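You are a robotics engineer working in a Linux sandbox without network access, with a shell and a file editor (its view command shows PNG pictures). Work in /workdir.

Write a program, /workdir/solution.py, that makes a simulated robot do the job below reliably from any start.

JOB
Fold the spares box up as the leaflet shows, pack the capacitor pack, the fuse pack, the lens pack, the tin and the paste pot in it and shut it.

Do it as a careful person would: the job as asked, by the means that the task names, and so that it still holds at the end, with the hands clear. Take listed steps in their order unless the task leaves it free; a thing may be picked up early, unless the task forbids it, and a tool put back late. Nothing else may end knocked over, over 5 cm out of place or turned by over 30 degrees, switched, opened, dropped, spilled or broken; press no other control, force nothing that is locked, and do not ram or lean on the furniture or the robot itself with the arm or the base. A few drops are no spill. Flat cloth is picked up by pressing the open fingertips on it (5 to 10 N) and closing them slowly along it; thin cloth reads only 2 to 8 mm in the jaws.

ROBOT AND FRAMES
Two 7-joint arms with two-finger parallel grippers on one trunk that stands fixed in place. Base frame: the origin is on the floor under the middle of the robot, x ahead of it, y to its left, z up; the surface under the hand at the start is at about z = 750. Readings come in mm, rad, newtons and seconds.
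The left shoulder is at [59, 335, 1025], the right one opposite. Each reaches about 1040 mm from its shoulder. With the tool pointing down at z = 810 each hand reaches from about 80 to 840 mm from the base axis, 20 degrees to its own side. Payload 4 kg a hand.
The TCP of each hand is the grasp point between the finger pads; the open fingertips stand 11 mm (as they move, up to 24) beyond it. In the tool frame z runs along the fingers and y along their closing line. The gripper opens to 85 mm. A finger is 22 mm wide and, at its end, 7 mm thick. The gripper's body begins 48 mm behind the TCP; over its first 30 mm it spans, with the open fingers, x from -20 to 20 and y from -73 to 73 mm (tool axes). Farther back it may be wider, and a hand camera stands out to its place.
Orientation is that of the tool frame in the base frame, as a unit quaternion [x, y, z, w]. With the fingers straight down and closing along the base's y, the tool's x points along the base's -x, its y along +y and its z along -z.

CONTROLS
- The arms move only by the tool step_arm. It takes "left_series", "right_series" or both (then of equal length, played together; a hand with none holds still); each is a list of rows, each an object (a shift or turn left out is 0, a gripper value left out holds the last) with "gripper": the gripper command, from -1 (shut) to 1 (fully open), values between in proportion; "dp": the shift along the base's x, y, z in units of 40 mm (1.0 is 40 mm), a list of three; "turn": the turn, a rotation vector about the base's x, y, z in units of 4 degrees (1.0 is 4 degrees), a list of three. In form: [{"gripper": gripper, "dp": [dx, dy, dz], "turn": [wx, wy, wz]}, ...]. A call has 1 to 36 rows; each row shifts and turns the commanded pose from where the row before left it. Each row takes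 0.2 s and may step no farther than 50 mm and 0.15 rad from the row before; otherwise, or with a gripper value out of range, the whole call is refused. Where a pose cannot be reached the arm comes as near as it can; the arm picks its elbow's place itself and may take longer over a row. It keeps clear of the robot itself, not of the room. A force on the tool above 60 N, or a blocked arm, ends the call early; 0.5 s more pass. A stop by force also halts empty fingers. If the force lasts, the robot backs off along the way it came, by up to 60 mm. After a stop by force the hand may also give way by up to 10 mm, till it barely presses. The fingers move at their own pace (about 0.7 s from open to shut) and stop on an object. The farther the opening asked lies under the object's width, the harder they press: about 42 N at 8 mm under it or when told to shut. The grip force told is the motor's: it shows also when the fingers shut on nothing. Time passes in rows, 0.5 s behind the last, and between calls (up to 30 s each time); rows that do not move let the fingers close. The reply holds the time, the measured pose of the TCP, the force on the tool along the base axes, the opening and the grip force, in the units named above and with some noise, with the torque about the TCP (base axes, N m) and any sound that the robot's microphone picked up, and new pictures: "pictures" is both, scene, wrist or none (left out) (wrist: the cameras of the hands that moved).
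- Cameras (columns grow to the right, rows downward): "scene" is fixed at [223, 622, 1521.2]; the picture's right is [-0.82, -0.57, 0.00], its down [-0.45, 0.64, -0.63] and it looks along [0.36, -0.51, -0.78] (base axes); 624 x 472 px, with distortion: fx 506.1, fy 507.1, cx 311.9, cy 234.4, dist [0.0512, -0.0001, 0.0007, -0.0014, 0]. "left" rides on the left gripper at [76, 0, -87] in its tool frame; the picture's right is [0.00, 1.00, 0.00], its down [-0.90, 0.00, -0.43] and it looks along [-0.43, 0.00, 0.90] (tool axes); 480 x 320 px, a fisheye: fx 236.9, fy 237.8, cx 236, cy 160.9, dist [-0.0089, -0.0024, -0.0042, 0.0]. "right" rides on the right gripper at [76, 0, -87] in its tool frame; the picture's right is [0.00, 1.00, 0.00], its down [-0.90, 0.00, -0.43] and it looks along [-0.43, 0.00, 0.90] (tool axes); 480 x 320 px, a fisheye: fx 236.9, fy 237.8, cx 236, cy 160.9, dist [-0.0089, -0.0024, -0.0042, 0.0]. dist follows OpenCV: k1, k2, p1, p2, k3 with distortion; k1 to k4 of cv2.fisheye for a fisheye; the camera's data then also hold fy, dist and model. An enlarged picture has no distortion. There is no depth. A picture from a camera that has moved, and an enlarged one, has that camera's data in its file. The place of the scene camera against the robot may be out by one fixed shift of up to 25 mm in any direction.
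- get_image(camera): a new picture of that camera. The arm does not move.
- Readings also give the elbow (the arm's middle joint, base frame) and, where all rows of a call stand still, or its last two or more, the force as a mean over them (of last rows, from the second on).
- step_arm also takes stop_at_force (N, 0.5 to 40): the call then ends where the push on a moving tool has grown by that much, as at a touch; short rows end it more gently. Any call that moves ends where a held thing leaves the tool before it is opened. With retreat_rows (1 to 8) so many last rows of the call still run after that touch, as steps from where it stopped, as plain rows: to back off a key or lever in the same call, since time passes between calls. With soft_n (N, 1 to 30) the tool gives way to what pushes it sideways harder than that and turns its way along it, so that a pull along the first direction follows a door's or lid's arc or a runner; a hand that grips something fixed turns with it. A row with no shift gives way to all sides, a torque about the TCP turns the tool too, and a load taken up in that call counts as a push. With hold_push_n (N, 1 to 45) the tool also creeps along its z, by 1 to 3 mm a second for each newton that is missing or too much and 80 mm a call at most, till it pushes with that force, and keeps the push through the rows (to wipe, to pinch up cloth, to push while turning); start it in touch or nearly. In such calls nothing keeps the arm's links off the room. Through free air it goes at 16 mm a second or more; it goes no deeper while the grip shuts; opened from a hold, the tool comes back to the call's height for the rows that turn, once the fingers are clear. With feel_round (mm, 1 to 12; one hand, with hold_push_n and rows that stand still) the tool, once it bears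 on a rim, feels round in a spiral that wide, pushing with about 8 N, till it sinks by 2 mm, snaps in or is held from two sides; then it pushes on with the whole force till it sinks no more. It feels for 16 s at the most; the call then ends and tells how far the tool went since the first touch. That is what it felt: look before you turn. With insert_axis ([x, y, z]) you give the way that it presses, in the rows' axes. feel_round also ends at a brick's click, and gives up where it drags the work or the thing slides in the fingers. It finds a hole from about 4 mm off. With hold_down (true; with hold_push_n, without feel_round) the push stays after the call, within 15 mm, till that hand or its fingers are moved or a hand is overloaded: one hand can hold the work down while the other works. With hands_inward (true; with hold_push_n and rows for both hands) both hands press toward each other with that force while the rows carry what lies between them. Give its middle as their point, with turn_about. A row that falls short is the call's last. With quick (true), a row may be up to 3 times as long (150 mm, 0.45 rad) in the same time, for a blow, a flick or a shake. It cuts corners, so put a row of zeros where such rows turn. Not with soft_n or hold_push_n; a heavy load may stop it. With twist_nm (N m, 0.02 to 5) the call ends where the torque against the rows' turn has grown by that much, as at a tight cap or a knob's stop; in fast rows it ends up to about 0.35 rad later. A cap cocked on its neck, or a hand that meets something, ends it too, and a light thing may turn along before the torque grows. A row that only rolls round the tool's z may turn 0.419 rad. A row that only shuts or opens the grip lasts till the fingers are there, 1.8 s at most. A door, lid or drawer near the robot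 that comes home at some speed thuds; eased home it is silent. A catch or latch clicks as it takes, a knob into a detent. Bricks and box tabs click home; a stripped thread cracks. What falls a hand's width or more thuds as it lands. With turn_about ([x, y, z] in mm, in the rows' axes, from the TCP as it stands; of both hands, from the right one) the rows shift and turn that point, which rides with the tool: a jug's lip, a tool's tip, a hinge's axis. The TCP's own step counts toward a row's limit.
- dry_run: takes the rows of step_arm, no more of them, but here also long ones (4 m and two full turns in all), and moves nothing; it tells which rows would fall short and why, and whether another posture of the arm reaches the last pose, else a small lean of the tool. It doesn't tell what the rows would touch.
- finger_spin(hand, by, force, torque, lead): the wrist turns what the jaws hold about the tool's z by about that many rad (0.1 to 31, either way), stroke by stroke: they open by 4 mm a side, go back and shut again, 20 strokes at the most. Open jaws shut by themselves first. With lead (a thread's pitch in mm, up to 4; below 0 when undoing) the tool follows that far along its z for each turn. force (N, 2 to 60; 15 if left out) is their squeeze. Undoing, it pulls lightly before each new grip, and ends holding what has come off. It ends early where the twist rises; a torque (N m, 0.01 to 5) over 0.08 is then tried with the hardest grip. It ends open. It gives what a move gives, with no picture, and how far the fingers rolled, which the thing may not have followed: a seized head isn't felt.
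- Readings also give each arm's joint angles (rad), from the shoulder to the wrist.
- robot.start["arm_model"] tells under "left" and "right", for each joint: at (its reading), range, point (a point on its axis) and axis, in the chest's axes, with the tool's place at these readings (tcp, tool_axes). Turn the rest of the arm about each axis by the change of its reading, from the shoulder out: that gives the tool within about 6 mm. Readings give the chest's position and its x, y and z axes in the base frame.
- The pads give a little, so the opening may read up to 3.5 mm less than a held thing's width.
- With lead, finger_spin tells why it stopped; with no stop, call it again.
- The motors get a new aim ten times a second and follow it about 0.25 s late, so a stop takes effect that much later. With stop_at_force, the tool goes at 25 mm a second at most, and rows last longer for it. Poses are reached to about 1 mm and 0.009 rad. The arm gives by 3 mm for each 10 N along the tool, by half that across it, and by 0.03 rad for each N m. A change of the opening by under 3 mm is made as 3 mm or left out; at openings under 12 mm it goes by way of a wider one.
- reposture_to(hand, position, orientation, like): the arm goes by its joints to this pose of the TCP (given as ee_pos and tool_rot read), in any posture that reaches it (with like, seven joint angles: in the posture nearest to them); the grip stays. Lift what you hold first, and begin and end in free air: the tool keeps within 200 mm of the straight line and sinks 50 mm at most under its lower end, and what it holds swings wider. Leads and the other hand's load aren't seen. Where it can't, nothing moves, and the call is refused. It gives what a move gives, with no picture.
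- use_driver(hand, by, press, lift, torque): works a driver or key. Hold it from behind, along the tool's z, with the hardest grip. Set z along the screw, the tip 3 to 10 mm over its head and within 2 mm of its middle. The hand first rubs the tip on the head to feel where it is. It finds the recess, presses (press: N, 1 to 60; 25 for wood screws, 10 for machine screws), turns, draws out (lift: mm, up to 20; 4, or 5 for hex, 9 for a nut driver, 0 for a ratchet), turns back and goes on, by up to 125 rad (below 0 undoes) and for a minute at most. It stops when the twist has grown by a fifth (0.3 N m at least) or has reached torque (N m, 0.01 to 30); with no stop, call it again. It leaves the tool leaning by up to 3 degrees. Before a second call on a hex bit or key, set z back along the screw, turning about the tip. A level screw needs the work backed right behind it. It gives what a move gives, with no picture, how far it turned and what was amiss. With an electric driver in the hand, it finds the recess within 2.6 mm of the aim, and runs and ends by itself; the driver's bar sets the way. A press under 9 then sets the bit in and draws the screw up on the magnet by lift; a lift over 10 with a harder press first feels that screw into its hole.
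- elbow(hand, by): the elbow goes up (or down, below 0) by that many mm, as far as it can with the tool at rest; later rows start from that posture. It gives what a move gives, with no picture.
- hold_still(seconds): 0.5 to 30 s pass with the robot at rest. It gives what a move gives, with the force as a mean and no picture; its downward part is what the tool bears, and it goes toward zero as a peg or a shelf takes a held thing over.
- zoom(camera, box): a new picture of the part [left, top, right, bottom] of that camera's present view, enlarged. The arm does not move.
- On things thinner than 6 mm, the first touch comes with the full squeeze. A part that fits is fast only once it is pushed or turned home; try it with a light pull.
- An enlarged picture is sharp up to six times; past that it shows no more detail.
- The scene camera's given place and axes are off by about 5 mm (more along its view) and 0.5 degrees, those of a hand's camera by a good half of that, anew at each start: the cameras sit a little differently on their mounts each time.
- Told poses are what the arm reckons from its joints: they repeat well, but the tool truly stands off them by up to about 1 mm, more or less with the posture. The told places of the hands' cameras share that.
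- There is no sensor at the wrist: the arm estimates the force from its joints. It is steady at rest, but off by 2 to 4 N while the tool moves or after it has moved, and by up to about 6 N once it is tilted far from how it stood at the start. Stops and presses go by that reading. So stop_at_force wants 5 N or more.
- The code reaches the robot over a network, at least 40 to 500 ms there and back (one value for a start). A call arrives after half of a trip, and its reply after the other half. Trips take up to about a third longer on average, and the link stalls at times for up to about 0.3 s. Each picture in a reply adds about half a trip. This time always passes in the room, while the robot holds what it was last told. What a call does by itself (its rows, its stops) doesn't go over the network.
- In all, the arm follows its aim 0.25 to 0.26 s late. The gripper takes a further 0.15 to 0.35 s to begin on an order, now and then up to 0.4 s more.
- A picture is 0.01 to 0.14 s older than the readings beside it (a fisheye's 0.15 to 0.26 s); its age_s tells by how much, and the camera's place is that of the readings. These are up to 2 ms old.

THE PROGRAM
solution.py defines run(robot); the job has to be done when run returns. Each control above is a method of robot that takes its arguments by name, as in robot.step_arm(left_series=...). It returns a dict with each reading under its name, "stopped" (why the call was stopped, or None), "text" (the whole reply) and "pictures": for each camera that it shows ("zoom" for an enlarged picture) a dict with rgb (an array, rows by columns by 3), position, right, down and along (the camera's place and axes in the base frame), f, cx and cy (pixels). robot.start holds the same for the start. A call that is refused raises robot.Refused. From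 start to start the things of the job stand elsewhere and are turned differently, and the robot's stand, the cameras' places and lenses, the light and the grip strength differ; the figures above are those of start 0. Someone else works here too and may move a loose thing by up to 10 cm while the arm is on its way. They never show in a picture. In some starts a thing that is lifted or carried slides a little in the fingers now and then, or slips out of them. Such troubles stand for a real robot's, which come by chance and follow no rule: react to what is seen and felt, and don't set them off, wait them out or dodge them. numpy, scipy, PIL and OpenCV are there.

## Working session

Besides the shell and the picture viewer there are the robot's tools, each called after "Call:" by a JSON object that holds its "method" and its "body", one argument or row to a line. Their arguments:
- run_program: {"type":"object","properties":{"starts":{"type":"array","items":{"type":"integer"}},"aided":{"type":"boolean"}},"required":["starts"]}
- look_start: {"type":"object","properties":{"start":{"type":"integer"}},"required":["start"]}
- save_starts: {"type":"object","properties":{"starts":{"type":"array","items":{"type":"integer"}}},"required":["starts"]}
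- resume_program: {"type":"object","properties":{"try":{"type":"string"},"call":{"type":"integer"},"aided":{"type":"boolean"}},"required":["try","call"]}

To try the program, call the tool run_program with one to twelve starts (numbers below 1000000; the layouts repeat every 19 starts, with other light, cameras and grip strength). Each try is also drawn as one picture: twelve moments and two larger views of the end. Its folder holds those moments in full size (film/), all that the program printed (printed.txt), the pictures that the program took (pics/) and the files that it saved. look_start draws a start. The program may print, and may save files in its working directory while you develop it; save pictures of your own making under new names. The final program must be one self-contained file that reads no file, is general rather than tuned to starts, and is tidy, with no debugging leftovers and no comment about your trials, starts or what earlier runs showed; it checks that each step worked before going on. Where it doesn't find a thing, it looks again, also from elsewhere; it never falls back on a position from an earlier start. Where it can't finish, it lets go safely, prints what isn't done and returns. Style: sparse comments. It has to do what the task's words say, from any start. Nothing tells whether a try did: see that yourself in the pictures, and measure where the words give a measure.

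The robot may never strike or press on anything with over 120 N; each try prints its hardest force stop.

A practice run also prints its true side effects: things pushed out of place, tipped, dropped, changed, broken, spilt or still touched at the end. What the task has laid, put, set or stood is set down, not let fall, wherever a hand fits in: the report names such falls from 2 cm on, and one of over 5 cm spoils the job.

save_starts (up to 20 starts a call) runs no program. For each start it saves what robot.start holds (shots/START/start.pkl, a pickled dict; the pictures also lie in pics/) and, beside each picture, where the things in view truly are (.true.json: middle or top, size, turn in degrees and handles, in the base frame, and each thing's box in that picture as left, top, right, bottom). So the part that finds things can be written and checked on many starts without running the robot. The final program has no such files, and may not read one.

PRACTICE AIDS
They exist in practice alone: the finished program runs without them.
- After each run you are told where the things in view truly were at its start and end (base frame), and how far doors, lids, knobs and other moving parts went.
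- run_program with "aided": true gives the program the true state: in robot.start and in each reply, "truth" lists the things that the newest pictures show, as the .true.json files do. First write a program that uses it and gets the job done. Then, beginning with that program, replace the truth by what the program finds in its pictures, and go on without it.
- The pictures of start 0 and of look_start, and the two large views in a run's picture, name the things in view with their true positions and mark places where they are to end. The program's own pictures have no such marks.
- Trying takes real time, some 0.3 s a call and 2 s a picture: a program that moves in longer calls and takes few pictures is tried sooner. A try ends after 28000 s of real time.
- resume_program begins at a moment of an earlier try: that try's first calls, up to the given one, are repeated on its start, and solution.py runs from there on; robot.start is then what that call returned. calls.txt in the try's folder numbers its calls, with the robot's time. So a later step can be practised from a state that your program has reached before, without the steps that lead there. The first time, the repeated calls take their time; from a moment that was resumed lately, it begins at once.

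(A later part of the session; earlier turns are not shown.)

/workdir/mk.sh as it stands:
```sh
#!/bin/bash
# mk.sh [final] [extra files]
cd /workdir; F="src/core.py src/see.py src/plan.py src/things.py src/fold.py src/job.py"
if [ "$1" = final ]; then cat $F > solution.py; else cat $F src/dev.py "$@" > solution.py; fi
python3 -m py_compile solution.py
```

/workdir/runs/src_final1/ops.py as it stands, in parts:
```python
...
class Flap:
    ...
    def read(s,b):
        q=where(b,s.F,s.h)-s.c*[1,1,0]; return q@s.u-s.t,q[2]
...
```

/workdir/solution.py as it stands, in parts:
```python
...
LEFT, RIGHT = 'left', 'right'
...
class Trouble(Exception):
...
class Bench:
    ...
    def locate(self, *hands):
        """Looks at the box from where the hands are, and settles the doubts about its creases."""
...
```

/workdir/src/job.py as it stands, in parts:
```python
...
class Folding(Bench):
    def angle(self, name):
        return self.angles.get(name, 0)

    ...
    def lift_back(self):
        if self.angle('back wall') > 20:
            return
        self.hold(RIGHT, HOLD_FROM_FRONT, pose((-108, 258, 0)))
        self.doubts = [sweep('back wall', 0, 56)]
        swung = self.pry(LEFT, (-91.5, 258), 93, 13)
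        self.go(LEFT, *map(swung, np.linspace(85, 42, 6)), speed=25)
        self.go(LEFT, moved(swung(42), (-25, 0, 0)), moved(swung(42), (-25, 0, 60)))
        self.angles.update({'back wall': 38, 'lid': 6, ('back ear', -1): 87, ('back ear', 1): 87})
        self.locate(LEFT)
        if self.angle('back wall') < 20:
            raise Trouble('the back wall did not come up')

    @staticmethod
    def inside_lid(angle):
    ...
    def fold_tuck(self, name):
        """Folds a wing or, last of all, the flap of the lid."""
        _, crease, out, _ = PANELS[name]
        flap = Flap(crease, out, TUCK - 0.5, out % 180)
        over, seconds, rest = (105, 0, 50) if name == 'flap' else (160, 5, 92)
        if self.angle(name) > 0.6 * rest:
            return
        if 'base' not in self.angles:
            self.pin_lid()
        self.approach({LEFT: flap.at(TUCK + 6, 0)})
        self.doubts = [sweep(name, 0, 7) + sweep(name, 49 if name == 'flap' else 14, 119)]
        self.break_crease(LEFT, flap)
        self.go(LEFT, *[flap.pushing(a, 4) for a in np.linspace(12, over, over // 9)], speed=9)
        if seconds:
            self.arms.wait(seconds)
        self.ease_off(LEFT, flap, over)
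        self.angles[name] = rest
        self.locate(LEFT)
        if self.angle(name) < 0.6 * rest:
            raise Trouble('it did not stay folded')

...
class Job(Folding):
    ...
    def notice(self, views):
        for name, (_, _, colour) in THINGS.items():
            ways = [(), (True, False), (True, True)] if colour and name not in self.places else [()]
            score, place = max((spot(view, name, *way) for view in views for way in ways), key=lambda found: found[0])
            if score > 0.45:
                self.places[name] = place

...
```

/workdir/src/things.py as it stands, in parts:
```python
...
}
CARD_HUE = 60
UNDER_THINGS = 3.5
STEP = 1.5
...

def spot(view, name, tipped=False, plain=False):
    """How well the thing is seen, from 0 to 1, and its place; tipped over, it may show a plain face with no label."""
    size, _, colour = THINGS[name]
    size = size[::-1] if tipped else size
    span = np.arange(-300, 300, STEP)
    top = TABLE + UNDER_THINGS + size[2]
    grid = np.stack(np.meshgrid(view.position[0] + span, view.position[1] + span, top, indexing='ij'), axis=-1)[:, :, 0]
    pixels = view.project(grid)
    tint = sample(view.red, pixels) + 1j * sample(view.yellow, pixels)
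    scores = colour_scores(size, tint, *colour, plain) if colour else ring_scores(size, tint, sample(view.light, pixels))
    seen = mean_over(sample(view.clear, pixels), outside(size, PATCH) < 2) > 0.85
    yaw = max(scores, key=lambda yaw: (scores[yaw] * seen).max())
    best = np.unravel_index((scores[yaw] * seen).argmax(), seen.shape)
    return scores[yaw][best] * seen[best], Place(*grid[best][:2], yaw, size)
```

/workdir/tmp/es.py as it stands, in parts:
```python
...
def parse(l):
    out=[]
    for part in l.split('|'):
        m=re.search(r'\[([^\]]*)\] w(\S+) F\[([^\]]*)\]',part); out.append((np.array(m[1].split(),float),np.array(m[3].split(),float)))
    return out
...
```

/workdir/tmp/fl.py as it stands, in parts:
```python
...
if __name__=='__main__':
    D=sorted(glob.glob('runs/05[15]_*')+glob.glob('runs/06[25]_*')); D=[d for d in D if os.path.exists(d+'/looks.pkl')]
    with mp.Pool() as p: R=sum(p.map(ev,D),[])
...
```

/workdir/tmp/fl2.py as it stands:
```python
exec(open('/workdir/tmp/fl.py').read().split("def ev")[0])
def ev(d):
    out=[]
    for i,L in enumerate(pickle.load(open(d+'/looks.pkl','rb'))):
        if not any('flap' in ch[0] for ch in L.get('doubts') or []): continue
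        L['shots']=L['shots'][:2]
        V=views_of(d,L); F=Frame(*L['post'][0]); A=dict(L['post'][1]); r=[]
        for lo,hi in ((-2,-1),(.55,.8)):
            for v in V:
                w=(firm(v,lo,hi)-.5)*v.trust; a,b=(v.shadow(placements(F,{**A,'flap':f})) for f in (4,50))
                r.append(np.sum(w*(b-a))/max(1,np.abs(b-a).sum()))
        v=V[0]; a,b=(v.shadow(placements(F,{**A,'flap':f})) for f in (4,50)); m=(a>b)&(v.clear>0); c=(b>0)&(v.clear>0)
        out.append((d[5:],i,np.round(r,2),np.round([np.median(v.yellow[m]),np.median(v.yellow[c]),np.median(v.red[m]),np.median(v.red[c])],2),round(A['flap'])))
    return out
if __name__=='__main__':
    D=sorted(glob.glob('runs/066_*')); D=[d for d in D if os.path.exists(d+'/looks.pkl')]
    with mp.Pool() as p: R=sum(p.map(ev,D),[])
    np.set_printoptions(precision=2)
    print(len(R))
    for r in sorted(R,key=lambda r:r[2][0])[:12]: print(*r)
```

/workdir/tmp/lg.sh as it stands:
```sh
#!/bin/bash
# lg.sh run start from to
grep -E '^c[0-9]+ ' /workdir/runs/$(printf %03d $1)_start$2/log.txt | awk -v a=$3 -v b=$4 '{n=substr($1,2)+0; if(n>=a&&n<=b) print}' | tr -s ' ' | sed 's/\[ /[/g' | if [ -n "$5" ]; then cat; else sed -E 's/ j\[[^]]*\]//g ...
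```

Call:
{"method": "run_program", "body": {
  "starts": [151,160,161,162,163,164,165,166],
  "aided": true
}}

```text
start 151: the program ran to its end; ended at 744 s after 419 calls; force stops 0; side effects: none; picture: runs/066_start151/film.png
truly, at the start (base frame, mm): spares box middle [534.0, 122.0, 752.0], turned 28.0 degrees; capacitor pack middle [502.0, -171.0, 767.0], turned 12.0 degrees; spares box inside top [533.0, 123.0, 753.0], turned 28.0 degrees; fuse pack middle [516.0, -343.0, 764.0], turned 19.0 degrees; lens pack middle [554.0, -245.0, 765.0], turned 10.0 degrees; tin middle [489.0, -262.0, 764.0], turned 21.0 degrees; paste pot middle [583.0, -325.0, 766.0], turned 21.0 degrees; spares box left side middle [424.0, 64.0, 752.0], turned to -0.0 degrees (shut 90.0, open 0.0); spares box left front ear middle [469.0, -21.0, 752.0], turned to -0.0 degrees (shut 90.0, open 0.0); spares box left back ear middle [381.0, 147.0, 752.0], turned to 0.0 degrees (shut 90.0, open 0.0); black parts tray middle [524.0, -253.0, 755.0], turned 15.0 degrees; spares box front wall middle [578.0, 38.0, 752.0], turned to -0.0 degrees (shut 90.0, open 0.0); spares box wall top middle [590.0, 15.0, 752.0], turned to 0.0 degrees (shut 90.0, open 0.0); spares box back wall middle [490.0, 205.0, 752.0], turned to -0.0 degrees (shut 90.0, open 0.0); spares box inner wall middle [602.0, -7.0, 752.0], turned to 0.0 degrees (shut 90.0, open 0.0); spares box left lid wing middle [347.0, 234.0, 752.0], turned to 0.0 degrees (shut 90.0, open 0.0)
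truly, at the end (base frame, mm): spares box inside top [481.0, 92.0, 753.0], turned -21.0 degrees; black parts tray middle [524.0, -253.0, 755.0], turned 15.0 degrees; yellow cloth middle [704.0, 472.0, 772.0], its own corners [[594.0, 441.0, 751.0], [717.0, 436.0, 751.0], [748.0, 553.0, 751.0], [675.0, 418.0, 772.0]], 18% lying open; spares box back wall middle [506.0, 159.0, 774.0], turned to 87.1 degrees (shut 90.0, open 0.0); spares box left lid wing middle [392.0, 129.0, 780.0], turned to 91.5 degrees (shut 90.0, open 0.0); spares box wall top middle [457.0, 27.0, 797.0], turned to 91.0 degrees (shut 90.0, open 0.0); spares box left side middle [386.0, 126.0, 774.0], turned to 89.7 degrees (shut 90.0, open 0.0); spares box front wall middle [455.0, 23.0, 774.0], turned to 89.4 degrees (shut 90.0, open 0.0)
truly, parts that move: spares box left side turns from 90 (shut) to 0 (open) degrees: -0 at the start, -0 to 158.6 on the way, 89.7 at the end; spares box left front ear turns from 90 (shut) to 0 (open) degrees: -0 at the start, -71.6 to 156.6 on the way, 89.6 at the end; spares box left back ear turns from 90 (shut) to 0 (open) degrees: 0 at the start, -71.6 to 159.9 on the way, 89.4 at the end; spares box front wall turns from 90 (shut) to 0 (open) degrees: -0 at the start, -0 to 90.6 on the way, 89.4 at the end; spares box wall top turns from 90 (shut) to 0 (open) degrees: 0 at the start, 0 to 99.1 on the way, 91 at the end; spares box back wall turns from 90 (shut) to 0 (open) degrees: -0 at the start, -0.3 to 90.6 on the way, 87.1 at the end; spares box inner wall turns from 90 (shut) to 0 (open) degrees: 0 at the start, 0 to 108.4 on the way, 89.3 at the end; spares box left lid wing turns from 90 (shut) to 0 (open) degrees: 0 at the start, 0 to 157.9 on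 the way, 91.5 at the end

start 160: the program ran to its end; ended at 676 s after 409 calls; force stops 0; side effects: none; picture: runs/066_start160/film.png
truly, at the start (base frame, mm): spares box middle [543.0, 195.0, 752.0], turned -102.0 degrees; capacitor pack middle [461.0, -104.0, 767.0], turned 93.0 degrees; spares box inside top [545.0, 195.0, 753.0], turned -102.0 degrees; fuse pack middle [634.0, -116.0, 764.0], turned 100.0 degrees; lens pack middle [542.0, -64.0, 765.0], turned 91.0 degrees; tin middle [550.0, -130.0, 764.0], turned 102.0 degrees; paste pot middle [626.0, -47.0, 766.0], turned 102.0 degrees; spares box front wall middle [451.0, 214.0, 752.0], turned to -0.0 degrees (shut 90.0, open 0.0); spares box wall top middle [426.0, 220.0, 752.0], turned to -0.0 degrees (shut 90.0, open 0.0); spares box inner wall middle [401.0, 225.0, 752.0], turned to 0.0 degrees (shut 90.0, open 0.0); black parts tray middle [546.0, -94.0, 755.0], turned 96.0 degrees; spares box left front ear middle [474.0, 336.0, 752.0], turned to -0.0 degrees (shut 90.0, open 0.0); spares box left side middle [569.0, 316.0, 752.0], turned to 0.0 degrees (shut 90.0, open 0.0); spares box back wall middle [636.0, 175.0, 752.0], turned to -0.0 degrees (shut 90.0, open 0.0); spares box right front ear middle [423.0, 93.0, 752.0], turned to -0.0 degrees (shut 90.0, open 0.0); spares box right side middle [518.0, 73.0, 752.0], turned to 0.0 degrees (shut 90.0, open 0.0)
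truly, at the end (base frame, mm): spares box inside top [460.0, 158.0, 753.0], turned -16.0 degrees; spares box left back ear middle [406.0, 243.0, 774.0], turned to 89.4 degrees (shut 90.0, open 0.0); spares box back wall middle [480.0, 226.0, 774.0], turned to 87.3 degrees (shut 90.0, open 0.0); black parts tray middle [546.0, -94.0, 755.0], turned 96.0 degrees; spares box left lid wing middle [368.0, 188.0, 778.0], turned to 90.6 degrees (shut 90.0, open 0.0); spares box left side middle [362.0, 185.0, 774.0], turned to 89.7 degrees (shut 90.0, open 0.0); spares box lid middle [461.0, 163.0, 795.0], turned to 94.3 degrees (shut 90.0, open 0.0); yellow cloth middle [754.0, 572.0, 772.0], its own corners [[644.0, 541.0, 751.0], [768.0, 535.0, 751.0], [798.0, 652.0, 751.0], [725.0, 518.0, 772.0]], 18% lying open
truly, parts that move: spares box front wall turns from 90 (shut) to 0 (open) degrees: -0 at the start, -0 to 90.6 on the way, 89.4 at the end; spares box wall top turns from 90 (shut) to 0 (open) degrees: -0 at the start, -0 to 99.1 on the way, 93.6 at the end; spares box inner wall turns from 90 (shut) to 0 (open) degrees: 0 at the start, 0 to 108.8 on the way, 85.5 at the end; spares box left front ear turns from 90 (shut) to 0 (open) degrees: -0 at the start, -73.4 to 160.9 on the way, 89.6 at the end; spares box left side turns from 90 (shut) to 0 (open) degrees: 0 at the start, 0 to 159.1 on the way, 89.7 at the end; spares box back wall turns from 90 (shut) to 0 (open) degrees: -0 at the start, -0.3 to 90.6 on the way, 87.3 at the end; spares box right front ear turns from 90 (shut) to 0 (open) degrees: -0 at the start, -73.6 to 156.2 on the way, 89.6 at the end; spares box right side turns from 90 (shut) to 0 (open) degrees: 0 at the start, 0 to 159.2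 on the way, 90 at the end

start 161: the program ran to its end; ended at 665 s after 408 calls; force stops 0; side effects: none; picture: runs/066_start161/film.png
truly, at the start (base frame, mm): spares box middle [425.0, 140.0, 752.0], turned -33.0 degrees; capacitor pack middle [446.0, -188.0, 767.0], turned -65.0 degrees; spares box inside top [426.0, 142.0, 753.0], turned -33.0 degrees; fuse pack middle [281.0, -240.0, 764.0], turned -58.0 degrees; lens pack middle [386.0, -255.0, 765.0], turned -67.0 degrees; tin middle [354.0, -196.0, 764.0], turned -56.0 degrees; paste pot middle [314.0, -301.0, 766.0], turned -56.0 degrees; black parts tray middle [371.0, -227.0, 755.0], turned -62.0 degrees; spares box right side middle [528.0, 72.0, 752.0], turned to -0.0 degrees (shut 90.0, open 0.0); spares box front wall middle [373.0, 62.0, 752.0], turned to -0.0 degrees (shut 90.0, open 0.0); spares box right front ear middle [475.0, -9.0, 752.0], turned to -0.0 degrees (shut 90.0, open 0.0); spares box wall top middle [358.0, 40.0, 752.0], turned to -0.0 degrees (shut 90.0, open 0.0); spares box inner wall middle [344.0, 19.0, 752.0], turned to 0.0 degrees (shut 90.0, open 0.0); spares box back wall middle [477.0, 219.0, 752.0], turned to -0.0 degrees (shut 90.0, open 0.0); spares box right back ear middle [580.0, 150.0, 752.0], turned to 0.0 degrees (shut 90.0, open 0.0); spares box left side middle [321.0, 209.0, 752.0], turned to 0.0 degrees (shut 90.0, open 0.0)
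truly, at the end (base frame, mm): spares box inside top [467.0, 114.0, 753.0], turned -16.0 degrees; black parts tray middle [371.0, -227.0, 755.0], turned -62.0 degrees; yellow cloth middle [654.0, 472.0, 772.0], its own corners [[544.0, 441.0, 751.0], [667.0, 436.0, 751.0], [698.0, 553.0, 751.0], [625.0, 418.0, 772.0]], 18% lying open; spares box back wall middle [486.0, 182.0, 774.0], turned to 87.2 degrees (shut 90.0, open 0.0); spares box left lid wing middle [375.0, 142.0, 779.0], turned to 91.6 degrees (shut 90.0, open 0.0); spares box left side middle [369.0, 139.0, 774.0], turned to 89.6 degrees (shut 90.0, open 0.0); spares box lid middle [469.0, 119.0, 796.0], turned to 93.3 degrees (shut 90.0, open 0.0)
truly, parts that move: spares box right side turns from 90 (shut) to 0 (open) degrees: -0 at the start, -0 to 158.7 on the way, 89.4 at the end; spares box front wall turns from 90 (shut) to 0 (open) degrees: -0 at the start, -0 to 90.6 on the way, 89.3 at the end; spares box right front ear turns from 90 (shut) to 0 (open) degrees: -0 at the start, -72.1 to 157.8 on the way, 89.6 at the end; spares box wall top turns from 90 (shut) to 0 (open) degrees: -0 at the start, -0 to 99.1 on the way, 90.9 at the end; spares box inner wall turns from 90 (shut) to 0 (open) degrees: 0 at the start, 0 to 109 on the way, 88.3 at the end; spares box back wall turns from 90 (shut) to 0 (open) degrees: -0 at the start, -0.3 to 90.6 on the way, 87.2 at the end; spares box right back ear turns from 90 (shut) to 0 (open) degrees: 0 at the start, -72.1 to 160.4 on the way, 89.3 at the end; spares box left side turns from 90 (shut) to 0 (open) degrees: 0 at the start, 0 to 158.2 on the way, 89.6 at the end

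start 162: the program ran to its end; ended at 731 s after 410 calls; force stops 0; side effects: none; picture: runs/066_start162/film.png
truly, at the start (base frame, mm): spares box middle [509.0, 153.0, 752.0], turned -91.0 degrees; capacitor pack middle [701.0, -226.0, 767.0], turned -133.0 degrees; spares box inside top [511.0, 153.0, 753.0], turned -91.0 degrees; fuse pack middle [591.0, -93.0, 764.0], turned -126.0 degrees; lens pack middle [616.0, -195.0, 765.0], turned -135.0 degrees; tin middle [659.0, -144.0, 764.0], turned -124.0 degrees; paste pot middle [546.0, -145.0, 766.0], turned -124.0 degrees; spares box front wall middle [415.0, 155.0, 752.0], turned to -0.0 degrees (shut 90.0, open 0.0); spares box wall top middle [389.0, 155.0, 752.0], turned to -0.0 degrees (shut 90.0, open 0.0); spares box inner wall middle [364.0, 155.0, 752.0], turned to -0.0 degrees (shut 90.0, open 0.0); spares box left front ear middle [414.0, 279.0, 752.0], turned to -0.0 degrees (shut 90.0, open 0.0); spares box right front ear middle [411.0, 31.0, 752.0], turned to -0.0 degrees (shut 90.0, open 0.0); spares box left side middle [511.0, 277.0, 752.0], turned to 0.0 degrees (shut 90.0, open 0.0); spares box right side middle [508.0, 29.0, 752.0], turned to 0.0 degrees (shut 90.0, open 0.0); spares box back wall middle [604.0, 152.0, 752.0], turned to -0.0 degrees (shut 90.0, open 0.0); spares box left back ear middle [605.0, 276.0, 752.0], turned to 0.0 degrees (shut 90.0, open 0.0)
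truly, at the end (base frame, mm): spares box inside top [505.0, 125.0, 753.0], turned -15.0 degrees; black parts tray middle [636.0, -171.0, 755.0], turned -130.0 degrees; spares box back wall middle [523.0, 194.0, 774.0], turned to 87.3 degrees (shut 90.0, open 0.0); spares box left side middle [406.0, 150.0, 774.0], turned to 89.5 degrees (shut 90.0, open 0.0); spares box lid middle [506.0, 131.0, 794.0], turned to 94.5 degrees (shut 90.0, open 0.0)
truly, parts that move: spares box front wall turns from 90 (shut) to 0 (open) degrees: -0 at the start, -0 to 90.6 on the way, 89.4 at the end; spares box wall top turns from 90 (shut) to 0 (open) degrees: -0 at the start, -0 to 99.2 on the way, 91.6 at the end; spares box inner wall turns from 90 (shut) to 0 (open) degrees: -0 at the start, -0 to 109.3 on the way, 87.5 at the end; spares box left front ear turns from 90 (shut) to 0 (open) degrees: -0 at the start, -73.6 to 162.2 on the way, 89.6 at the end; spares box right front ear turns from 90 (shut) to 0 (open) degrees: -0 at the start, -73.3 to 155.9 on the way, 89.6 at the end; spares box left side turns from 90 (shut) to 0 (open) degrees: 0 at the start, 0 to 159.2 on the way, 89.5 at the end; spares box right side turns from 90 (shut) to 0 (open) degrees: 0 at the start, 0 to 159.1 on the way, 89.5 at the end; spares box back wall turns from 90 (shut) to 0 (open) degrees: -0 at the start, -0.5 to 90.6 on the way, 87.3 at the end

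start 163: the program ran to its end; ended at 822 s after 450 calls; force stops 0; side effects: none; picture: runs/066_start163/film.png
truly, at the start (base frame, mm): spares box middle [546.0, 248.0, 752.0], turned 14.0 degrees; capacitor pack middle [478.0, -234.0, 767.0], turned -176.0 degrees; spares box inside top [546.0, 250.0, 753.0], turned 14.0 degrees; fuse pack middle [489.0, -62.0, 764.0], turned -169.0 degrees; lens pack middle [438.0, -153.0, 765.0], turned -178.0 degrees; tin middle [504.0, -146.0, 764.0], turned -167.0 degrees; paste pot middle [421.0, -70.0, 766.0], turned -167.0 degrees; spares box front wall middle [568.0, 156.0, 752.0], turned to -0.0 degrees (shut 90.0, open 0.0); spares box left side middle [425.0, 219.0, 752.0], turned to -0.0 degrees (shut 90.0, open 0.0); spares box left front ear middle [448.0, 125.0, 752.0], turned to -0.0 degrees (shut 90.0, open 0.0); spares box wall top middle [574.0, 131.0, 752.0], turned to 0.0 degrees (shut 90.0, open 0.0); spares box inner wall middle [580.0, 107.0, 752.0], turned to 0.0 degrees (shut 90.0, open 0.0); black parts tray middle [468.0, -150.0, 755.0], turned -173.0 degrees; spares box back wall middle [524.0, 340.0, 752.0], turned to 0.0 degrees (shut 90.0, open 0.0); spares box left back ear middle [404.0, 310.0, 752.0], turned to 0.0 degrees (shut 90.0, open 0.0); spares box right side middle [667.0, 277.0, 752.0], turned to 0.0 degrees (shut 90.0, open 0.0)
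truly, at the end (base frame, mm): spares box middle [451.0, 170.0, 752.0], turned -40.0 degrees; spares box inside top [452.0, 171.0, 753.0], turned -40.0 degrees; black parts tray middle [468.0, -150.0, 755.0], turned -173.0 degrees; spares box left lid wing middle [380.0, 235.0, 780.0], turned to 91.2 degrees (shut 90.0, open 0.0); spares box left side middle [373.0, 235.0, 774.0], turned to 89.5 degrees (shut 90.0, open 0.0); spares box back wall middle [498.0, 226.0, 774.0], turned to 87.1 degrees (shut 90.0, open 0.0); spares box lid middle [456.0, 175.0, 797.0], turned to 92.5 degrees (shut 90.0, open 0.0); yellow cloth middle [704.0, 572.0, 772.0], its own corners [[594.0, 541.0, 751.0], [718.0, 535.0, 751.0], [748.0, 652.0, 751.0], [675.0, 518.0, 772.0]], 18% lying open; spares box wall top middle [407.0, 117.0, 797.0], turned to 90.8 degrees (shut 90.0, open 0.0); spares box lid flap middle [412.0, 124.0, 779.0], turned to 86.9 degrees (shut 90.0, open 0.0)
truly, parts that move: spares box front wall turns from 90 (shut) to 0 (open) degrees: -0 at the start, -0 to 90.6 on the way, 89.3 at the end; spares box left side turns from 90 (shut) to 0 (open) degrees: -0 at the start, -0 to 155.4 on the way, 89.5 at the end; spares box left front ear turns from 90 (shut) to 0 (open) degrees: -0 at the start, -61.5 to 159.5 on the way, 89.6 at the end; spares box wall top turns from 90 (shut) to 0 (open) degrees: 0 at the start, 0 to 98.6 on the way, 90.8 at the end; spares box inner wall turns from 90 (shut) to 0 (open) degrees: 0 at the start, 0 to 110.1 on the way, 88.3 at the end; spares box back wall turns from 90 (shut) to 0 (open) degrees: 0 at the start, -0.3 to 90.6 on the way, 87.1 at the end; spares box left back ear turns from 90 (shut) to 0 (open) degrees: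 0 at the start, -61.5 to 161.2 on the way, 89.3 at the end; spares box right side turns from 90 (shut) to 0 (open) degrees: 0 at the start, 0 to 158.8 on the way, 89.4 at the end

start 164: the program ran to its end; ended at 791 s after 409 calls; force stops 0; side effects: none; picture: runs/066_start164/film.png
truly, at the start (base frame, mm): spares box middle [528.0, 169.0, 752.0], turned 108.0 degrees; capacitor pack middle [535.0, -265.0, 767.0], turned 172.0 degrees; spares box inside top [527.0, 169.0, 753.0], turned 108.0 degrees; fuse pack middle [580.0, -98.0, 764.0], turned 179.0 degrees; lens pack middle [511.0, -177.0, 765.0], turned 170.0 degrees; tin middle [578.0, -183.0, 764.0], turned -179.0 degrees; paste pot middle [512.0, -92.0, 766.0], turned -179.0 degrees; spares box back wall middle [439.0, 140.0, 752.0], turned to -0.0 degrees (shut 90.0, open 0.0); spares box front wall middle [618.0, 199.0, 752.0], turned to -0.0 degrees (shut 90.0, open 0.0); spares box right side middle [489.0, 287.0, 752.0], turned to 0.0 degrees (shut 90.0, open 0.0); spares box wall top middle [642.0, 207.0, 752.0], turned to -0.0 degrees (shut 90.0, open 0.0); spares box right back ear middle [400.0, 257.0, 752.0], turned to 0.0 degrees (shut 90.0, open 0.0); spares box left side middle [567.0, 51.0, 752.0], turned to 0.0 degrees (shut 90.0, open 0.0); spares box right front ear middle [581.0, 317.0, 752.0], turned to -0.0 degrees (shut 90.0, open 0.0); spares box inner wall middle [666.0, 215.0, 752.0], turned to -0.0 degrees (shut 90.0, open 0.0); spares box left back ear middle [478.0, 22.0, 752.0], turned to 0.0 degrees (shut 90.0, open 0.0)
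truly, at the end (base frame, mm): spares box inside top [456.0, 147.0, 753.0], turned -40.0 degrees; black parts tray middle [542.0, -180.0, 755.0], turned 175.0 degrees; spares box left back ear middle [441.0, 247.0, 774.0], turned to 89.4 degrees (shut 90.0, open 0.0); spares box left lid wing middle [384.0, 211.0, 780.0], turned to 91.1 degrees (shut 90.0, open 0.0); spares box left side middle [378.0, 211.0, 774.0], turned to 89.7 degrees (shut 90.0, open 0.0); spares box back wall middle [502.0, 201.0, 774.0], turned to 87.1 degrees (shut 90.0, open 0.0); yellow cloth middle [704.0, 522.0, 772.0], its own corners [[594.0, 491.0, 751.0], [718.0, 485.0, 751.0], [748.0, 602.0, 751.0], [675.0, 468.0, 772.0]], 18% lying open; spares box lid middle [460.0, 151.0, 797.0], turned to 92.7 degrees (shut 90.0, open 0.0)
truly, parts that move: spares box back wall turns from 90 (shut) to 0 (open) degrees: -0 at the start, -0.4 to 90.6 on the way, 87.1 at the end; spares box front wall turns from 90 (shut) to 0 (open) degrees: -0 at the start, -0 to 90.6 on the way, 89.4 at the end; spares box right side turns from 90 (shut) to 0 (open) degrees: 0 at the start, 0 to 157.4 on the way, 89.8 at the end; spares box wall top turns from 90 (shut) to 0 (open) degrees: -0 at the start, -0 to 98.9 on the way, 93.1 at the end; spares box right back ear turns from 90 (shut) to 0 (open) degrees: 0 at the start, -68 to 158.7 on the way, 89.4 at the end; spares box left side turns from 90 (shut) to 0 (open) degrees: 0 at the start, 0 to 159.5 on the way, 89.7 at the end; spares box right front ear turns from 90 (shut) to 0 (open) degrees: -0 at the start, -68 to 157.6 on the way, 89.6 at the end; spares box inner wall turns from 90 (shut) to 0 (open) degrees: -0 at the start, -0 to 108.8 on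 the way, 86 at the end

start 165: the program ran to its end; ended at 753 s after 407 calls; force stops 0; side effects: none; picture: runs/066_start165/film.png
truly, at the start (base frame, mm): spares box middle [452.0, 224.0, 752.0], turned -14.0 degrees; capacitor pack middle [484.0, -84.0, 767.0], turned 8.0 degrees; spares box inside top [453.0, 226.0, 753.0], turned -14.0 degrees; fuse pack middle [487.0, -257.0, 764.0], turned 15.0 degrees; lens pack middle [531.0, -161.0, 765.0], turned 6.0 degrees; tin middle [465.0, -175.0, 764.0], turned 17.0 degrees; paste pot middle [555.0, -243.0, 766.0], turned 17.0 degrees; spares box right side middle [573.0, 194.0, 752.0], turned to -0.0 degrees (shut 90.0, open 0.0); spares box front wall middle [429.0, 133.0, 752.0], turned to 0.0 degrees (shut 90.0, open 0.0); spares box right front ear middle [549.0, 100.0, 752.0], turned to -0.0 degrees (shut 90.0, open 0.0); spares box wall top middle [423.0, 108.0, 752.0], turned to 0.0 degrees (shut 90.0, open 0.0); spares box back wall middle [476.0, 316.0, 752.0], turned to 0.0 degrees (shut 90.0, open 0.0); spares box right back ear middle [596.0, 284.0, 752.0], turned to 0.0 degrees (shut 90.0, open 0.0); black parts tray middle [501.0, -168.0, 755.0], turned 11.0 degrees; spares box inner wall middle [417.0, 83.0, 752.0], turned to 0.0 degrees (shut 90.0, open 0.0); spares box left side middle [332.0, 255.0, 752.0], turned to 0.0 degrees (shut 90.0, open 0.0)
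truly, at the end (base frame, mm): spares box middle [439.0, 146.0, 752.0], turned -11.0 degrees; spares box inside top [439.0, 148.0, 753.0], turned -11.0 degrees; black parts tray middle [501.0, -168.0, 755.0], turned 11.0 degrees; yellow cloth middle [654.0, 572.0, 772.0], its own corners [[544.0, 541.0, 751.0], [667.0, 536.0, 751.0], [698.0, 653.0, 751.0], [625.0, 518.0, 772.0]], 18% lying open; spares box back wall middle [453.0, 218.0, 774.0], turned to 87.2 degrees (shut 90.0, open 0.0); spares box left lid wing middle [345.0, 170.0, 778.0], turned to 92.3 degrees (shut 90.0, open 0.0); spares box lid middle [440.0, 153.0, 795.0], turned to 93.7 degrees (shut 90.0, open 0.0); spares box left side middle [339.0, 166.0, 774.0], turned to 89.7 degrees (shut 90.0, open 0.0)
truly, parts that move: spares box right side turns from 90 (shut) to 0 (open) degrees: -0 at the start, -0 to 160 on the way, 90.7 at the end; spares box front wall turns from 90 (shut) to 0 (open) degrees: 0 at the start, -0.2 to 90.6 on the way, 89.4 at the end; spares box right front ear turns from 90 (shut) to 0 (open) degrees: -0 at the start, -76.3 to 160.3 on the way, 89.6 at the end; spares box wall top turns from 90 (shut) to 0 (open) degrees: 0 at the start, 0 to 99.2 on the way, 85.5 at the end; spares box back wall turns from 90 (shut) to 0 (open) degrees: 0 at the start, -0.1 to 90.6 on the way, 87.2 at the end; spares box right back ear turns from 90 (shut) to 0 (open) degrees: 0 at the start, -76.3 to 162.8 on the way, 89.4 at the end; spares box inner wall turns from 90 (shut) to 0 (open) degrees: 0 at the start, 0 to 108 on the way, 93.6 at the end; spares box left side turns from 90 (shut) to 0 (open) degrees: 0 at the start, 0 to 158.1 on the way, 89.7 at the end

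start 166: the program ran to its end; ended at 724 s after 408 calls; force stops 0; side effects: none; picture: runs/066_start166/film.png
truly, at the start (base frame, mm): spares box middle [571.0, 53.0, 752.0], turned -42.0 degrees; capacitor pack middle [595.0, -361.0, 767.0], turned -159.0 degrees; spares box inside top [572.0, 54.0, 753.0], turned -42.0 degrees; fuse pack middle [553.0, -194.0, 764.0], turned -152.0 degrees; lens pack middle [532.0, -297.0, 765.0], turned -161.0 degrees; tin middle [593.0, -269.0, 764.0], turned -150.0 degrees; paste pot middle [491.0, -222.0, 766.0], turned -150.0 degrees; spares box left front ear middle [414.0, 65.0, 752.0], turned to 0.0 degrees (shut 90.0, open 0.0); spares box front wall middle [507.0, -17.0, 752.0], turned to -0.0 degrees (shut 90.0, open 0.0); spares box wall top middle [490.0, -36.0, 752.0], turned to 0.0 degrees (shut 90.0, open 0.0); spares box inner wall middle [473.0, -55.0, 752.0], turned to 0.0 degrees (shut 90.0, open 0.0); spares box left side middle [479.0, 137.0, 752.0], turned to 0.0 degrees (shut 90.0, open 0.0); spares box left back ear middle [542.0, 206.0, 752.0], turned to 0.0 degrees (shut 90.0, open 0.0); spares box right front ear middle [597.0, -102.0, 752.0], turned to -0.0 degrees (shut 90.0, open 0.0); spares box back wall middle [634.0, 123.0, 752.0], turned to 0.0 degrees (shut 90.0, open 0.0); spares box right side middle [662.0, -31.0, 752.0], turned to -0.0 degrees (shut 90.0, open 0.0)
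truly, at the end (base frame, mm): spares box inside top [479.0, 91.0, 753.0], turned -20.0 degrees; black parts tray middle [560.0, -284.0, 755.0], turned -156.0 degrees; spares box back wall middle [504.0, 158.0, 774.0], turned to 87.2 degrees (shut 90.0, open 0.0); yellow cloth middle [754.0, 422.0, 772.0], its own corners [[644.0, 391.0, 751.0], [767.0, 386.0, 751.0], [798.0, 503.0, 751.0], [725.0, 368.0, 772.0]], 18% lying open; spares box left lid wing middle [389.0, 127.0, 779.0], turned to 90.7 degrees (shut 90.0, open 0.0); spares box wall top middle [455.0, 25.0, 796.0], turned to 94.0 degrees (shut 90.0, open 0.0); spares box left side middle [384.0, 125.0, 774.0], turned to 90.7 degrees (shut 90.0, open 0.0); spares box front wall middle [454.0, 22.0, 774.0], turned to 89.4 degrees (shut 90.0, open 0.0)
truly, parts that move: spares box left front ear turns from 90 (shut) to 0 (open) degrees: 0 at the start, -72.5 to 156.9 on the way, 89.6 at the end; spares box front wall turns from 90 (shut) to 0 (open) degrees: -0 at the start, -0 to 90.6 on the way, 89.4 at the end; spares box wall top turns from 90 (shut) to 0 (open) degrees: 0 at the start, 0 to 98.9 on the way, 94 at the end; spares box inner wall turns from 90 (shut) to 0 (open) degrees: 0 at the start, 0 to 109.6 on the way, 85.3 at the end; spares box left side turns from 90 (shut) to 0 (open) degrees: 0 at the start, 0 to 158.8 on the way, 90.7 at the end; spares box left back ear turns from 90 (shut) to 0 (open) degrees: 0 at the start, -72.4 to 163.5 on the way, 89.4 at the end; spares box right front ear turns from 90 (shut) to 0 (open) degrees: -0 at the start, -75.4 to 156.9 on the way, 89.6 at the end; spares box back wall turns from 90 (shut) to 0 (open) degrees: 0 at the start, -0.1 to 90.6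 on the way, 87.2 at the end
```

```bash
cd /workdir; for s in 151 160 161 162 163 164 165 166; do echo "== $s $(grep -E 'TROUBLE|leant|CLEAR' runs/066_start$s/out.txt | cut -c1-110 | head -4 | tr '\n' ';') $(cat runs/066_start$s/printed.txt | tail -1 | cut -c1-100)"; grep -A2 "fold_tuck\['flap'\]" runs/066_start$s/out.txt | grep -oE " f [0-9/]+" | tr '\n' ' '; done; echo; sed -i "s/glob.glob('runs\/05\[15\]_\*')+glob.glob('runs\/06\[25\]_\*')/glob.glob('runs\/066_*')/; s/ or len({s\[1\] for s in L\['shots'\]\[:6\]})<2: continue/: continue/" tmp/fl2.py; python3 tmp/fl2.py
```

```text
== 151  
== 160  
== 161  
== 162  
 f 46/50 == 163   TROUBLE c40: the side did not stay up; 
 f 46/49 == 164  
 f 47/50 == 165  
 f 36/52 == 166  

8
066_start163 34 [0.1  0.15] [0.17 0.26 0.12 0.16] 46
066_start165 31 [0.15 0.25] [0.09 0.24 0.06 0.14] 36
066_start151 31 [0.16 0.23] [0.08 0.24 0.06 0.14] 35
066_start160 31 [0.2  0.27] [0.08 0.23 0.04 0.13] 38
066_start161 31 [0.22 0.34] [0.07 0.23 0.05 0.14] 36
066_start162 31 [0.22 0.29] [0.11 0.25 0.09 0.16] 46
066_start164 31 [0.24 0.26] [0.1  0.24 0.06 0.16] 47
066_start166 31 [0.3  0.42] [0.06 0.22 0.05 0.15] 37
```

```bash
cd /workdir; grep -B3 -A5 TROUBLE runs/066_start163/out.txt | cut -c1-140; tmp/lg.sh 66 163 23 35; echo; tmp/lg.sh 66 163 66 75; echo; tmp/lg.sh 65 138 97 106; grep -c "side did not stay" runs/0[56]*/out.txt | grep -v ":0"; ls -d runs/0[56]*/out.txt | wc -l
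```

```text
  ELBOW c19 left 95->69
   #1 c22 rl q0.99 mv [0.3 0.9] -0.0 err [ 0.4 -0.1] 0.1  (0.1s)
   #2 c40 l q0.58,1.00 mv [1.  0.9] -0.6 err [-0.8  0.1] 0.4  (0.3s)
  TROUBLE c40: the side did not stay up
  ELBOW c55 left 72->51
   #3 c59 lrl q0.98,0.98,0.98 mv [ 0.7 -1.1] -0.1 err [-0.2 -1. ] 0.2  (1.6s)
raise_side[1] s1 c59 t111 at [548. 248.] 13
  ELBOW c63 left 80->55
   #4 c66 rl q0.96 mv [0.5 1.3] -0.1 err [0.3 0.2] 0.1  (0.2s)
c23 t42.4 [-164.8 18.2 76.6] w0.0 F[0.4 -1. 1.2] | [35.1 -16.1 17.6] w0.0 F[-0.8 1.3 0.8]
c24 t44.1 [-165.1 18.1 76.7] w0.0 F[0.5 -0.9 1.1] | [36.2 -14.9 7.3] w0.0 F[-3.7 -0.7 11.6]
c25 t45.4 [-165.3 18.1 76.8] w0.0 F[0.4 -0.9 1.1] | [36.2 -14.9 7.2] w0.0 F[-6.8 -3.9 22.4]
c26 t46.5 [-165.2 18.1 76.8] w0.0 F[0.4 -0.7 1. ] | [36.3 -15. 7.2] w0.0 F[-4. -0.6 26.1]
c27 t47.5 [-165.3 18.2 76.9] w0.0 F[0.4 -0.9 1.1] | [36.3 -15. 7.3] w0.0 F[-4.8 -1.6 31.6]
c28 t49.4 [-164.5 19.9 13.5] w0.0 F[0.5 -0.8 0.5] | [36.3 -15. 7.3] w0.0 F[-4.9 -1.5 31.6]
c29 t50.9 [-164.3 18.9 -0.7] w0.0 F[0.3 -0.9 1.8] | [36.3 -15. 7.3] w0.0 F[-4.8 -1.2 31.3]
c30 t51.8 [-162. 19.4 -0.1] w0.0 F[-0.3 -0.9 0. ] | [36.3 -14.9 7.3] w0.0 F[-4.9 -1.7 31.4]
c31 t53.5 [-158.1 19.1 -0.7] w0.0 F[-15.3 -2.5 6.8] | [36.3 -15. 7.3] w0.0 F[-4.2 -1. 30.9]
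c32 t54.4 [-158. 19.1 -0.6] w0.0 F[-18.7 -3.1 8. ] | [36.4 -15. 7.3] w0.0 F[-3.8 -0.9 30.6]
c33 t57.5 [-137.6 19.2 24.9] w0.0 F[0.1 -1. 0. ] | [37.7 -14.8 7.2] w0.0 F[-0.9 1.3 29.4]
c34 t59.4 [-164.7 20.1 4. ] w0.0 F[0.8 -0.9 1.3] | [37.7 -14.8 7.2] w0.0 F[-1. 1. 29.4]
c35 t63.5 [-80.3 19.7 14.7] w0.0 F[-0.7 -1. 0.3] | [37.7 -14.8 7.2] w0.0 F[-1. 1.1 29.9]

c66 t128.7 [-163. 19.1 71.8] w0.0 F[1.3 0.5 -0.5] | [35.1 -16.7 74.7] w0.0 F[-1.1 0.1 0.1]
c67 t130.6 [-163.5 17.4 71.9] w0.0 F[1.2 0.4 -0.4] | [35.7 -17. 17.6] w0.0 F[-1.2 0.2 1. ]
c68 t132.3 [-163.7 17.3 72. ] w0.0 F[1.1 0.5 -0.3] | [36. -15.9 7.2] w0.0 F[-5. -2.5 12. ]
c69 t133.7 [-163.8 17.2 72.1] w0.0 F[1.1 0.5 -0.5] | [35.9 -15.9 7.1] w0.0 F[-6.9 -3.7 22.1]
c70 t134.8 [-163.9 17.3 72.1] w0.0 F[1.1 0.5 -0.4] | [36. -15.8 7.1] w0.0 F[-4.9 -2.8 26.7]
c71 t135.7 [-163.9 17.3 72.1] w0.0 F[1.1 0.5 -0.4] | [36. -15.9 7.2] w0.0 F[-3.3 -0.2 29.6]
c72 t136.8 [-163.5 19.8 12.5] w0.0 F[-0.2 -1.2 -0.4] | [36. -15.9 7.2] w0.0 F[-3.2 -0.3 29.9]
c73 t138.3 [-163.9 19.7 -0.8] w0.0 F[0.4 -2.2 3.9] | [36. -15.9 7.2] w0.0 F[-3.5 -0.3 29.8]
c74 t139.3 [-164. 19.7 -0.8] w0.0 F[-2.2 -2.5 3.2] | [36. -15.9 7.2] w0.0 F[-3.1 -0.3 30. ]
c75 t141.0 [-158.3 19.6 -0.5] w0.0 F[-17.9 -3.8 9.9] | [36. -15.9 7.2] w0.0 F[-2.8 -0.1 29.4]

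c97 t194.1 [27.2 14.9 6.5] w0.0 F[-2.9 1.9 34. ] | [-165.4 -20.1 74.9] w0.0 F[2. 0.6 0.2]
c98 t195.2 [27.2 14.9 6.5] w0.0 F[-2.7 1.8 33.7] | [-164.6 -20.5 11.4] w0.0 F[2. -1.3 0.9]
c99 t196.6 [27.2 14.9 6.5] w0.0 F[-2.7 1.9 34. ] | [-165.1 -20.3 -0.3] w0.0 F[2.9 -1.8 5.4]
c100 t197.3 [27.2 14.9 6.5] w0.0 F[-2.7 1.8 33.8] | [-165. -20.3 -0.2] w0.0 F[0.5 -2.5 5.8]
c101 t198.9 [27.3 14.9 6.5] w0.0 F[-2.5 1.8 33.5] | [-157.1 -19.2 -0.2] w0.0 F[-7.3 -2.3 7.2]
c102 t200.1 [27.5 15. 6.5] w0.0 F[-2.1 1.8 33.3] | [-157. -19.3 -0. ] w0.0 F[-16.5 -2.9 8.1]
c103 t202.8 [30. 15.3 6.5] w0.0 F[0.7 -0.6 31. ] | [-147.1 -20.8 24. ] w0.0 F[-16.6 -2.8 4.7]
c104 t204.6 [30.1 15.3 6.6] w0.0 F[0.3 -0.6 31.8] | [-165.1 -20. 2.2] w0.0 F[1.3 1.3 1.9]
c105 t208.6 [30.1 15.3 6.6] w0.0 F[0.2 -0.5 31.7] | [-80.3 -21.2 12.3] w0.0 F[2.1 -0.9 1.3]
c106 t209.3 [30.1 15.3 6.6] w0.0 F[0.3 -0.6 31.5] | [-82. -20.2 17.8] w0.0 F[3.2 -1.4 1.3]
runs/065_start138/out.txt:1
runs/066_start163/out.txt:1
53
```

```bash
cd /workdir; python3 - <<'E'
s=open('src/job.py').read()
s=s.replace("""        over, seconds, rest = (105, 0, 50) if name == 'flap' else (160, 5, 92)
        if self.angle(name) > 0.6 * rest:
            return
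""","""        over, seconds, rest, least = (105, 0, 50, 22) if name == 'flap' else (160, 5, 92, 55)
        if self.angle(name) > least:
            return
""")
s=s.replace("""        self.locate(LEFT)
        if self.angle(name) < 0.6 * rest:
            raise Trouble('it did not stay folded')
""","""        self.locate(LEFT)
        if self.angle(name) <= least:
            raise Trouble(f'the {"flap" if name == "flap" else "wing"} did not stay folded')
        self.angles[name] = rest
""")
s=s.replace("""f'the {"flap" if name == "flap" else "wing"} did not stay folded'""","'it did not stay folded'")
open('src/job.py','w').write(s)
E
./mk.sh; timeout 500 python3 tmp/mock.py 0 2>&1 | tail -3 | cut -c1-200; ./mk.sh final; python3 -m pyflakes solution.py 2>&1 | head; wc -l solution.py; awk 'length>140' solution.py | wc -l; grep -n "#" solution.py | grep -v "# ----" | cut -c1-170; cp solution.py runs/sol_final2.py; mkdir -p runs/src_final2; cp src/{core,see,plan,things,fold,job,dev}.py runs/src_final2/
```

```text
== 0 t519 ['[475. 155.] -30']
   unpin_lid   EASE 2 right at 0 of 1 unpin_lid 1295
   pack['paste pot']   lean -12 30
python3.13: No module named pyflakes
1559 solution.py
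1
25:FINGER = 11.0  # half the width of a finger
26:GIVE = 0.6  # mm that a fingertip yields sideways for each newton
77:# A hand pose is [fingertip x, y, z, bearing of its camera, lean of the hand along x, y, opening].
153:# Balls round a finger: how far out from the tool's axis, how much farther for each mm of opening, how far behind the tip, radius.
291:                self.move(resting)  # a stop also slackens a hand that presses
361:# name: parent, a point of the crease, the bearing from the crease into the panel, outline
661:        blocked = cv2.morphologyEx(blocked, cv2.MORPH_CLOSE, cv2.getStructuringElement(cv2.MORPH_ELLIPSE, (15, 15)))  # labels are pale too
729:# name: width, length and height; its place in the box; the hue and least strength of its colour, in the plane of tints
1104:        # Card springs back by two fifths, so the side is folded well over and kept there for a while.
1163:        # Sliding up and toward the crease, the finger tips the side outward, which lifts the ear's tip over the slot.
1218:        # Leaning toward its own shoulder, the hand keeps the elbow from swinging out.
1225:        # The higher the pinch, the sooner the tabs jam on the floor.
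1330:        # From here the cameras see little of the box's outline: enough to tell that it has moved, not to place it better.
1375:LOW_CARRY, HIGH_CARRY = 40, 60  # heights of a carried thing's underside: over the other things, and over the box's wall
```

```bash
cd /workdir; python3 - <<'E'
s=open('src/see.py').read()
s=s.replace("""        blocked = cv2.morphologyEx(blocked, cv2.MORPH_CLOSE, cv2.getStructuringElement(cv2.MORPH_ELLIPSE, (15, 15)))  # labels are pale too
""","""        # Labels are as pale as the table and leave holes.
        blocked = cv2.morphologyEx(blocked, cv2.MORPH_CLOSE, cv2.getStructuringElement(cv2.MORPH_ELLIPSE, (15, 15)))
""")
open('src/see.py','w').write(s)
s=open('src/job.py').read()
s=s.replace("""            ways = [(), (True, False), (True, True)] if colour and name not in self.places else [()]
            score, place = max((spot(view, name, *way) for view in views for way in ways), key=lambda found: found[0])
""","""            faces = FACES if colour and name not in self.places else FACES[:1]
            score, place = max((spot(view, name, *face) for view in views for face in faces), key=lambda found: found[0])
""")
open('src/job.py','w').write(s)
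s=open('src/things.py').read()
s=s.replace("""CARD_HUE = 60
""","""# The face that a thing may turn up: whether it has tipped over, and whether that face is plain, with no label.
FACES = (False, False), (True, False), (True, True)
CARD_HUE = 60
""")
s=s.replace('''def spot(view, name, tipped=False, plain=False):
    """How well the thing is seen, from 0 to 1, and its place; tipped over, it may show a plain face with no label."""
''','''def spot(view, name, tipped, plain):
    """How well the thing is seen, from 0 to 1, and its place."""
''')
open('src/things.py','w').write(s)
E
./mk.sh; timeout 280 python3 tmp/mock.py 3 2>&1 | tail -2 | cut -c1-200; ./mk.sh final; python3 - <<'E'
import ast,re,collections
src=open('solution.py').read(); t=ast.parse(src)
words=collections.Counter(re.findall(r'[A-Za-z_]\w*',src))
defs=[n.name for n in ast.walk(t) if isinstance(n,(ast.FunctionDef,ast.ClassDef))]+[x.id for n in ast.walk(t) if isinstance(n,ast.Assign) for tg in n.targets for x in ast.walk(tg) if isinstance(x,ast.Name)]
print('unused',sorted({d for d in defs if words[d]<2})); print('long',sum(len(l)>140 for l in src.split('\n')),'open/print:',re.findall(r'\b(?:open|print|truth|pickle)\b\(?',src))
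E
cp solution.py runs/sol_final2.py; cp src/{core,see,plan,things,fold,job,dev}.py runs/src_final2/; md5sum solution.py
```

```text
== 3 t524 ['[460. 115.] -15']
unused ['run']
long 1 open/print: ['open', 'open', 'print(']
e8fc2e361e0b482057224ac1e05199b1  solution.py
```

```bash
cd /workdir; awk 'length>140{print NR": "$0}' solution.py; grep -n "\bopen\b" solution.py | cut -c1-150
```

```text
1419:             room = np.min([walls, *[outside(at.size, at.local(fingers) @ [1, 1j, 0]) for other, at in self.places.items() if other != name]])
1025:    """The open hand with its fingertips at these places (y, z), rolled about its closing line so that it leans askew of the front."""
1433:        """Brings the open hand down to just over the thing, following it if it is moved; returns the grip, or None if it is packed."""
```

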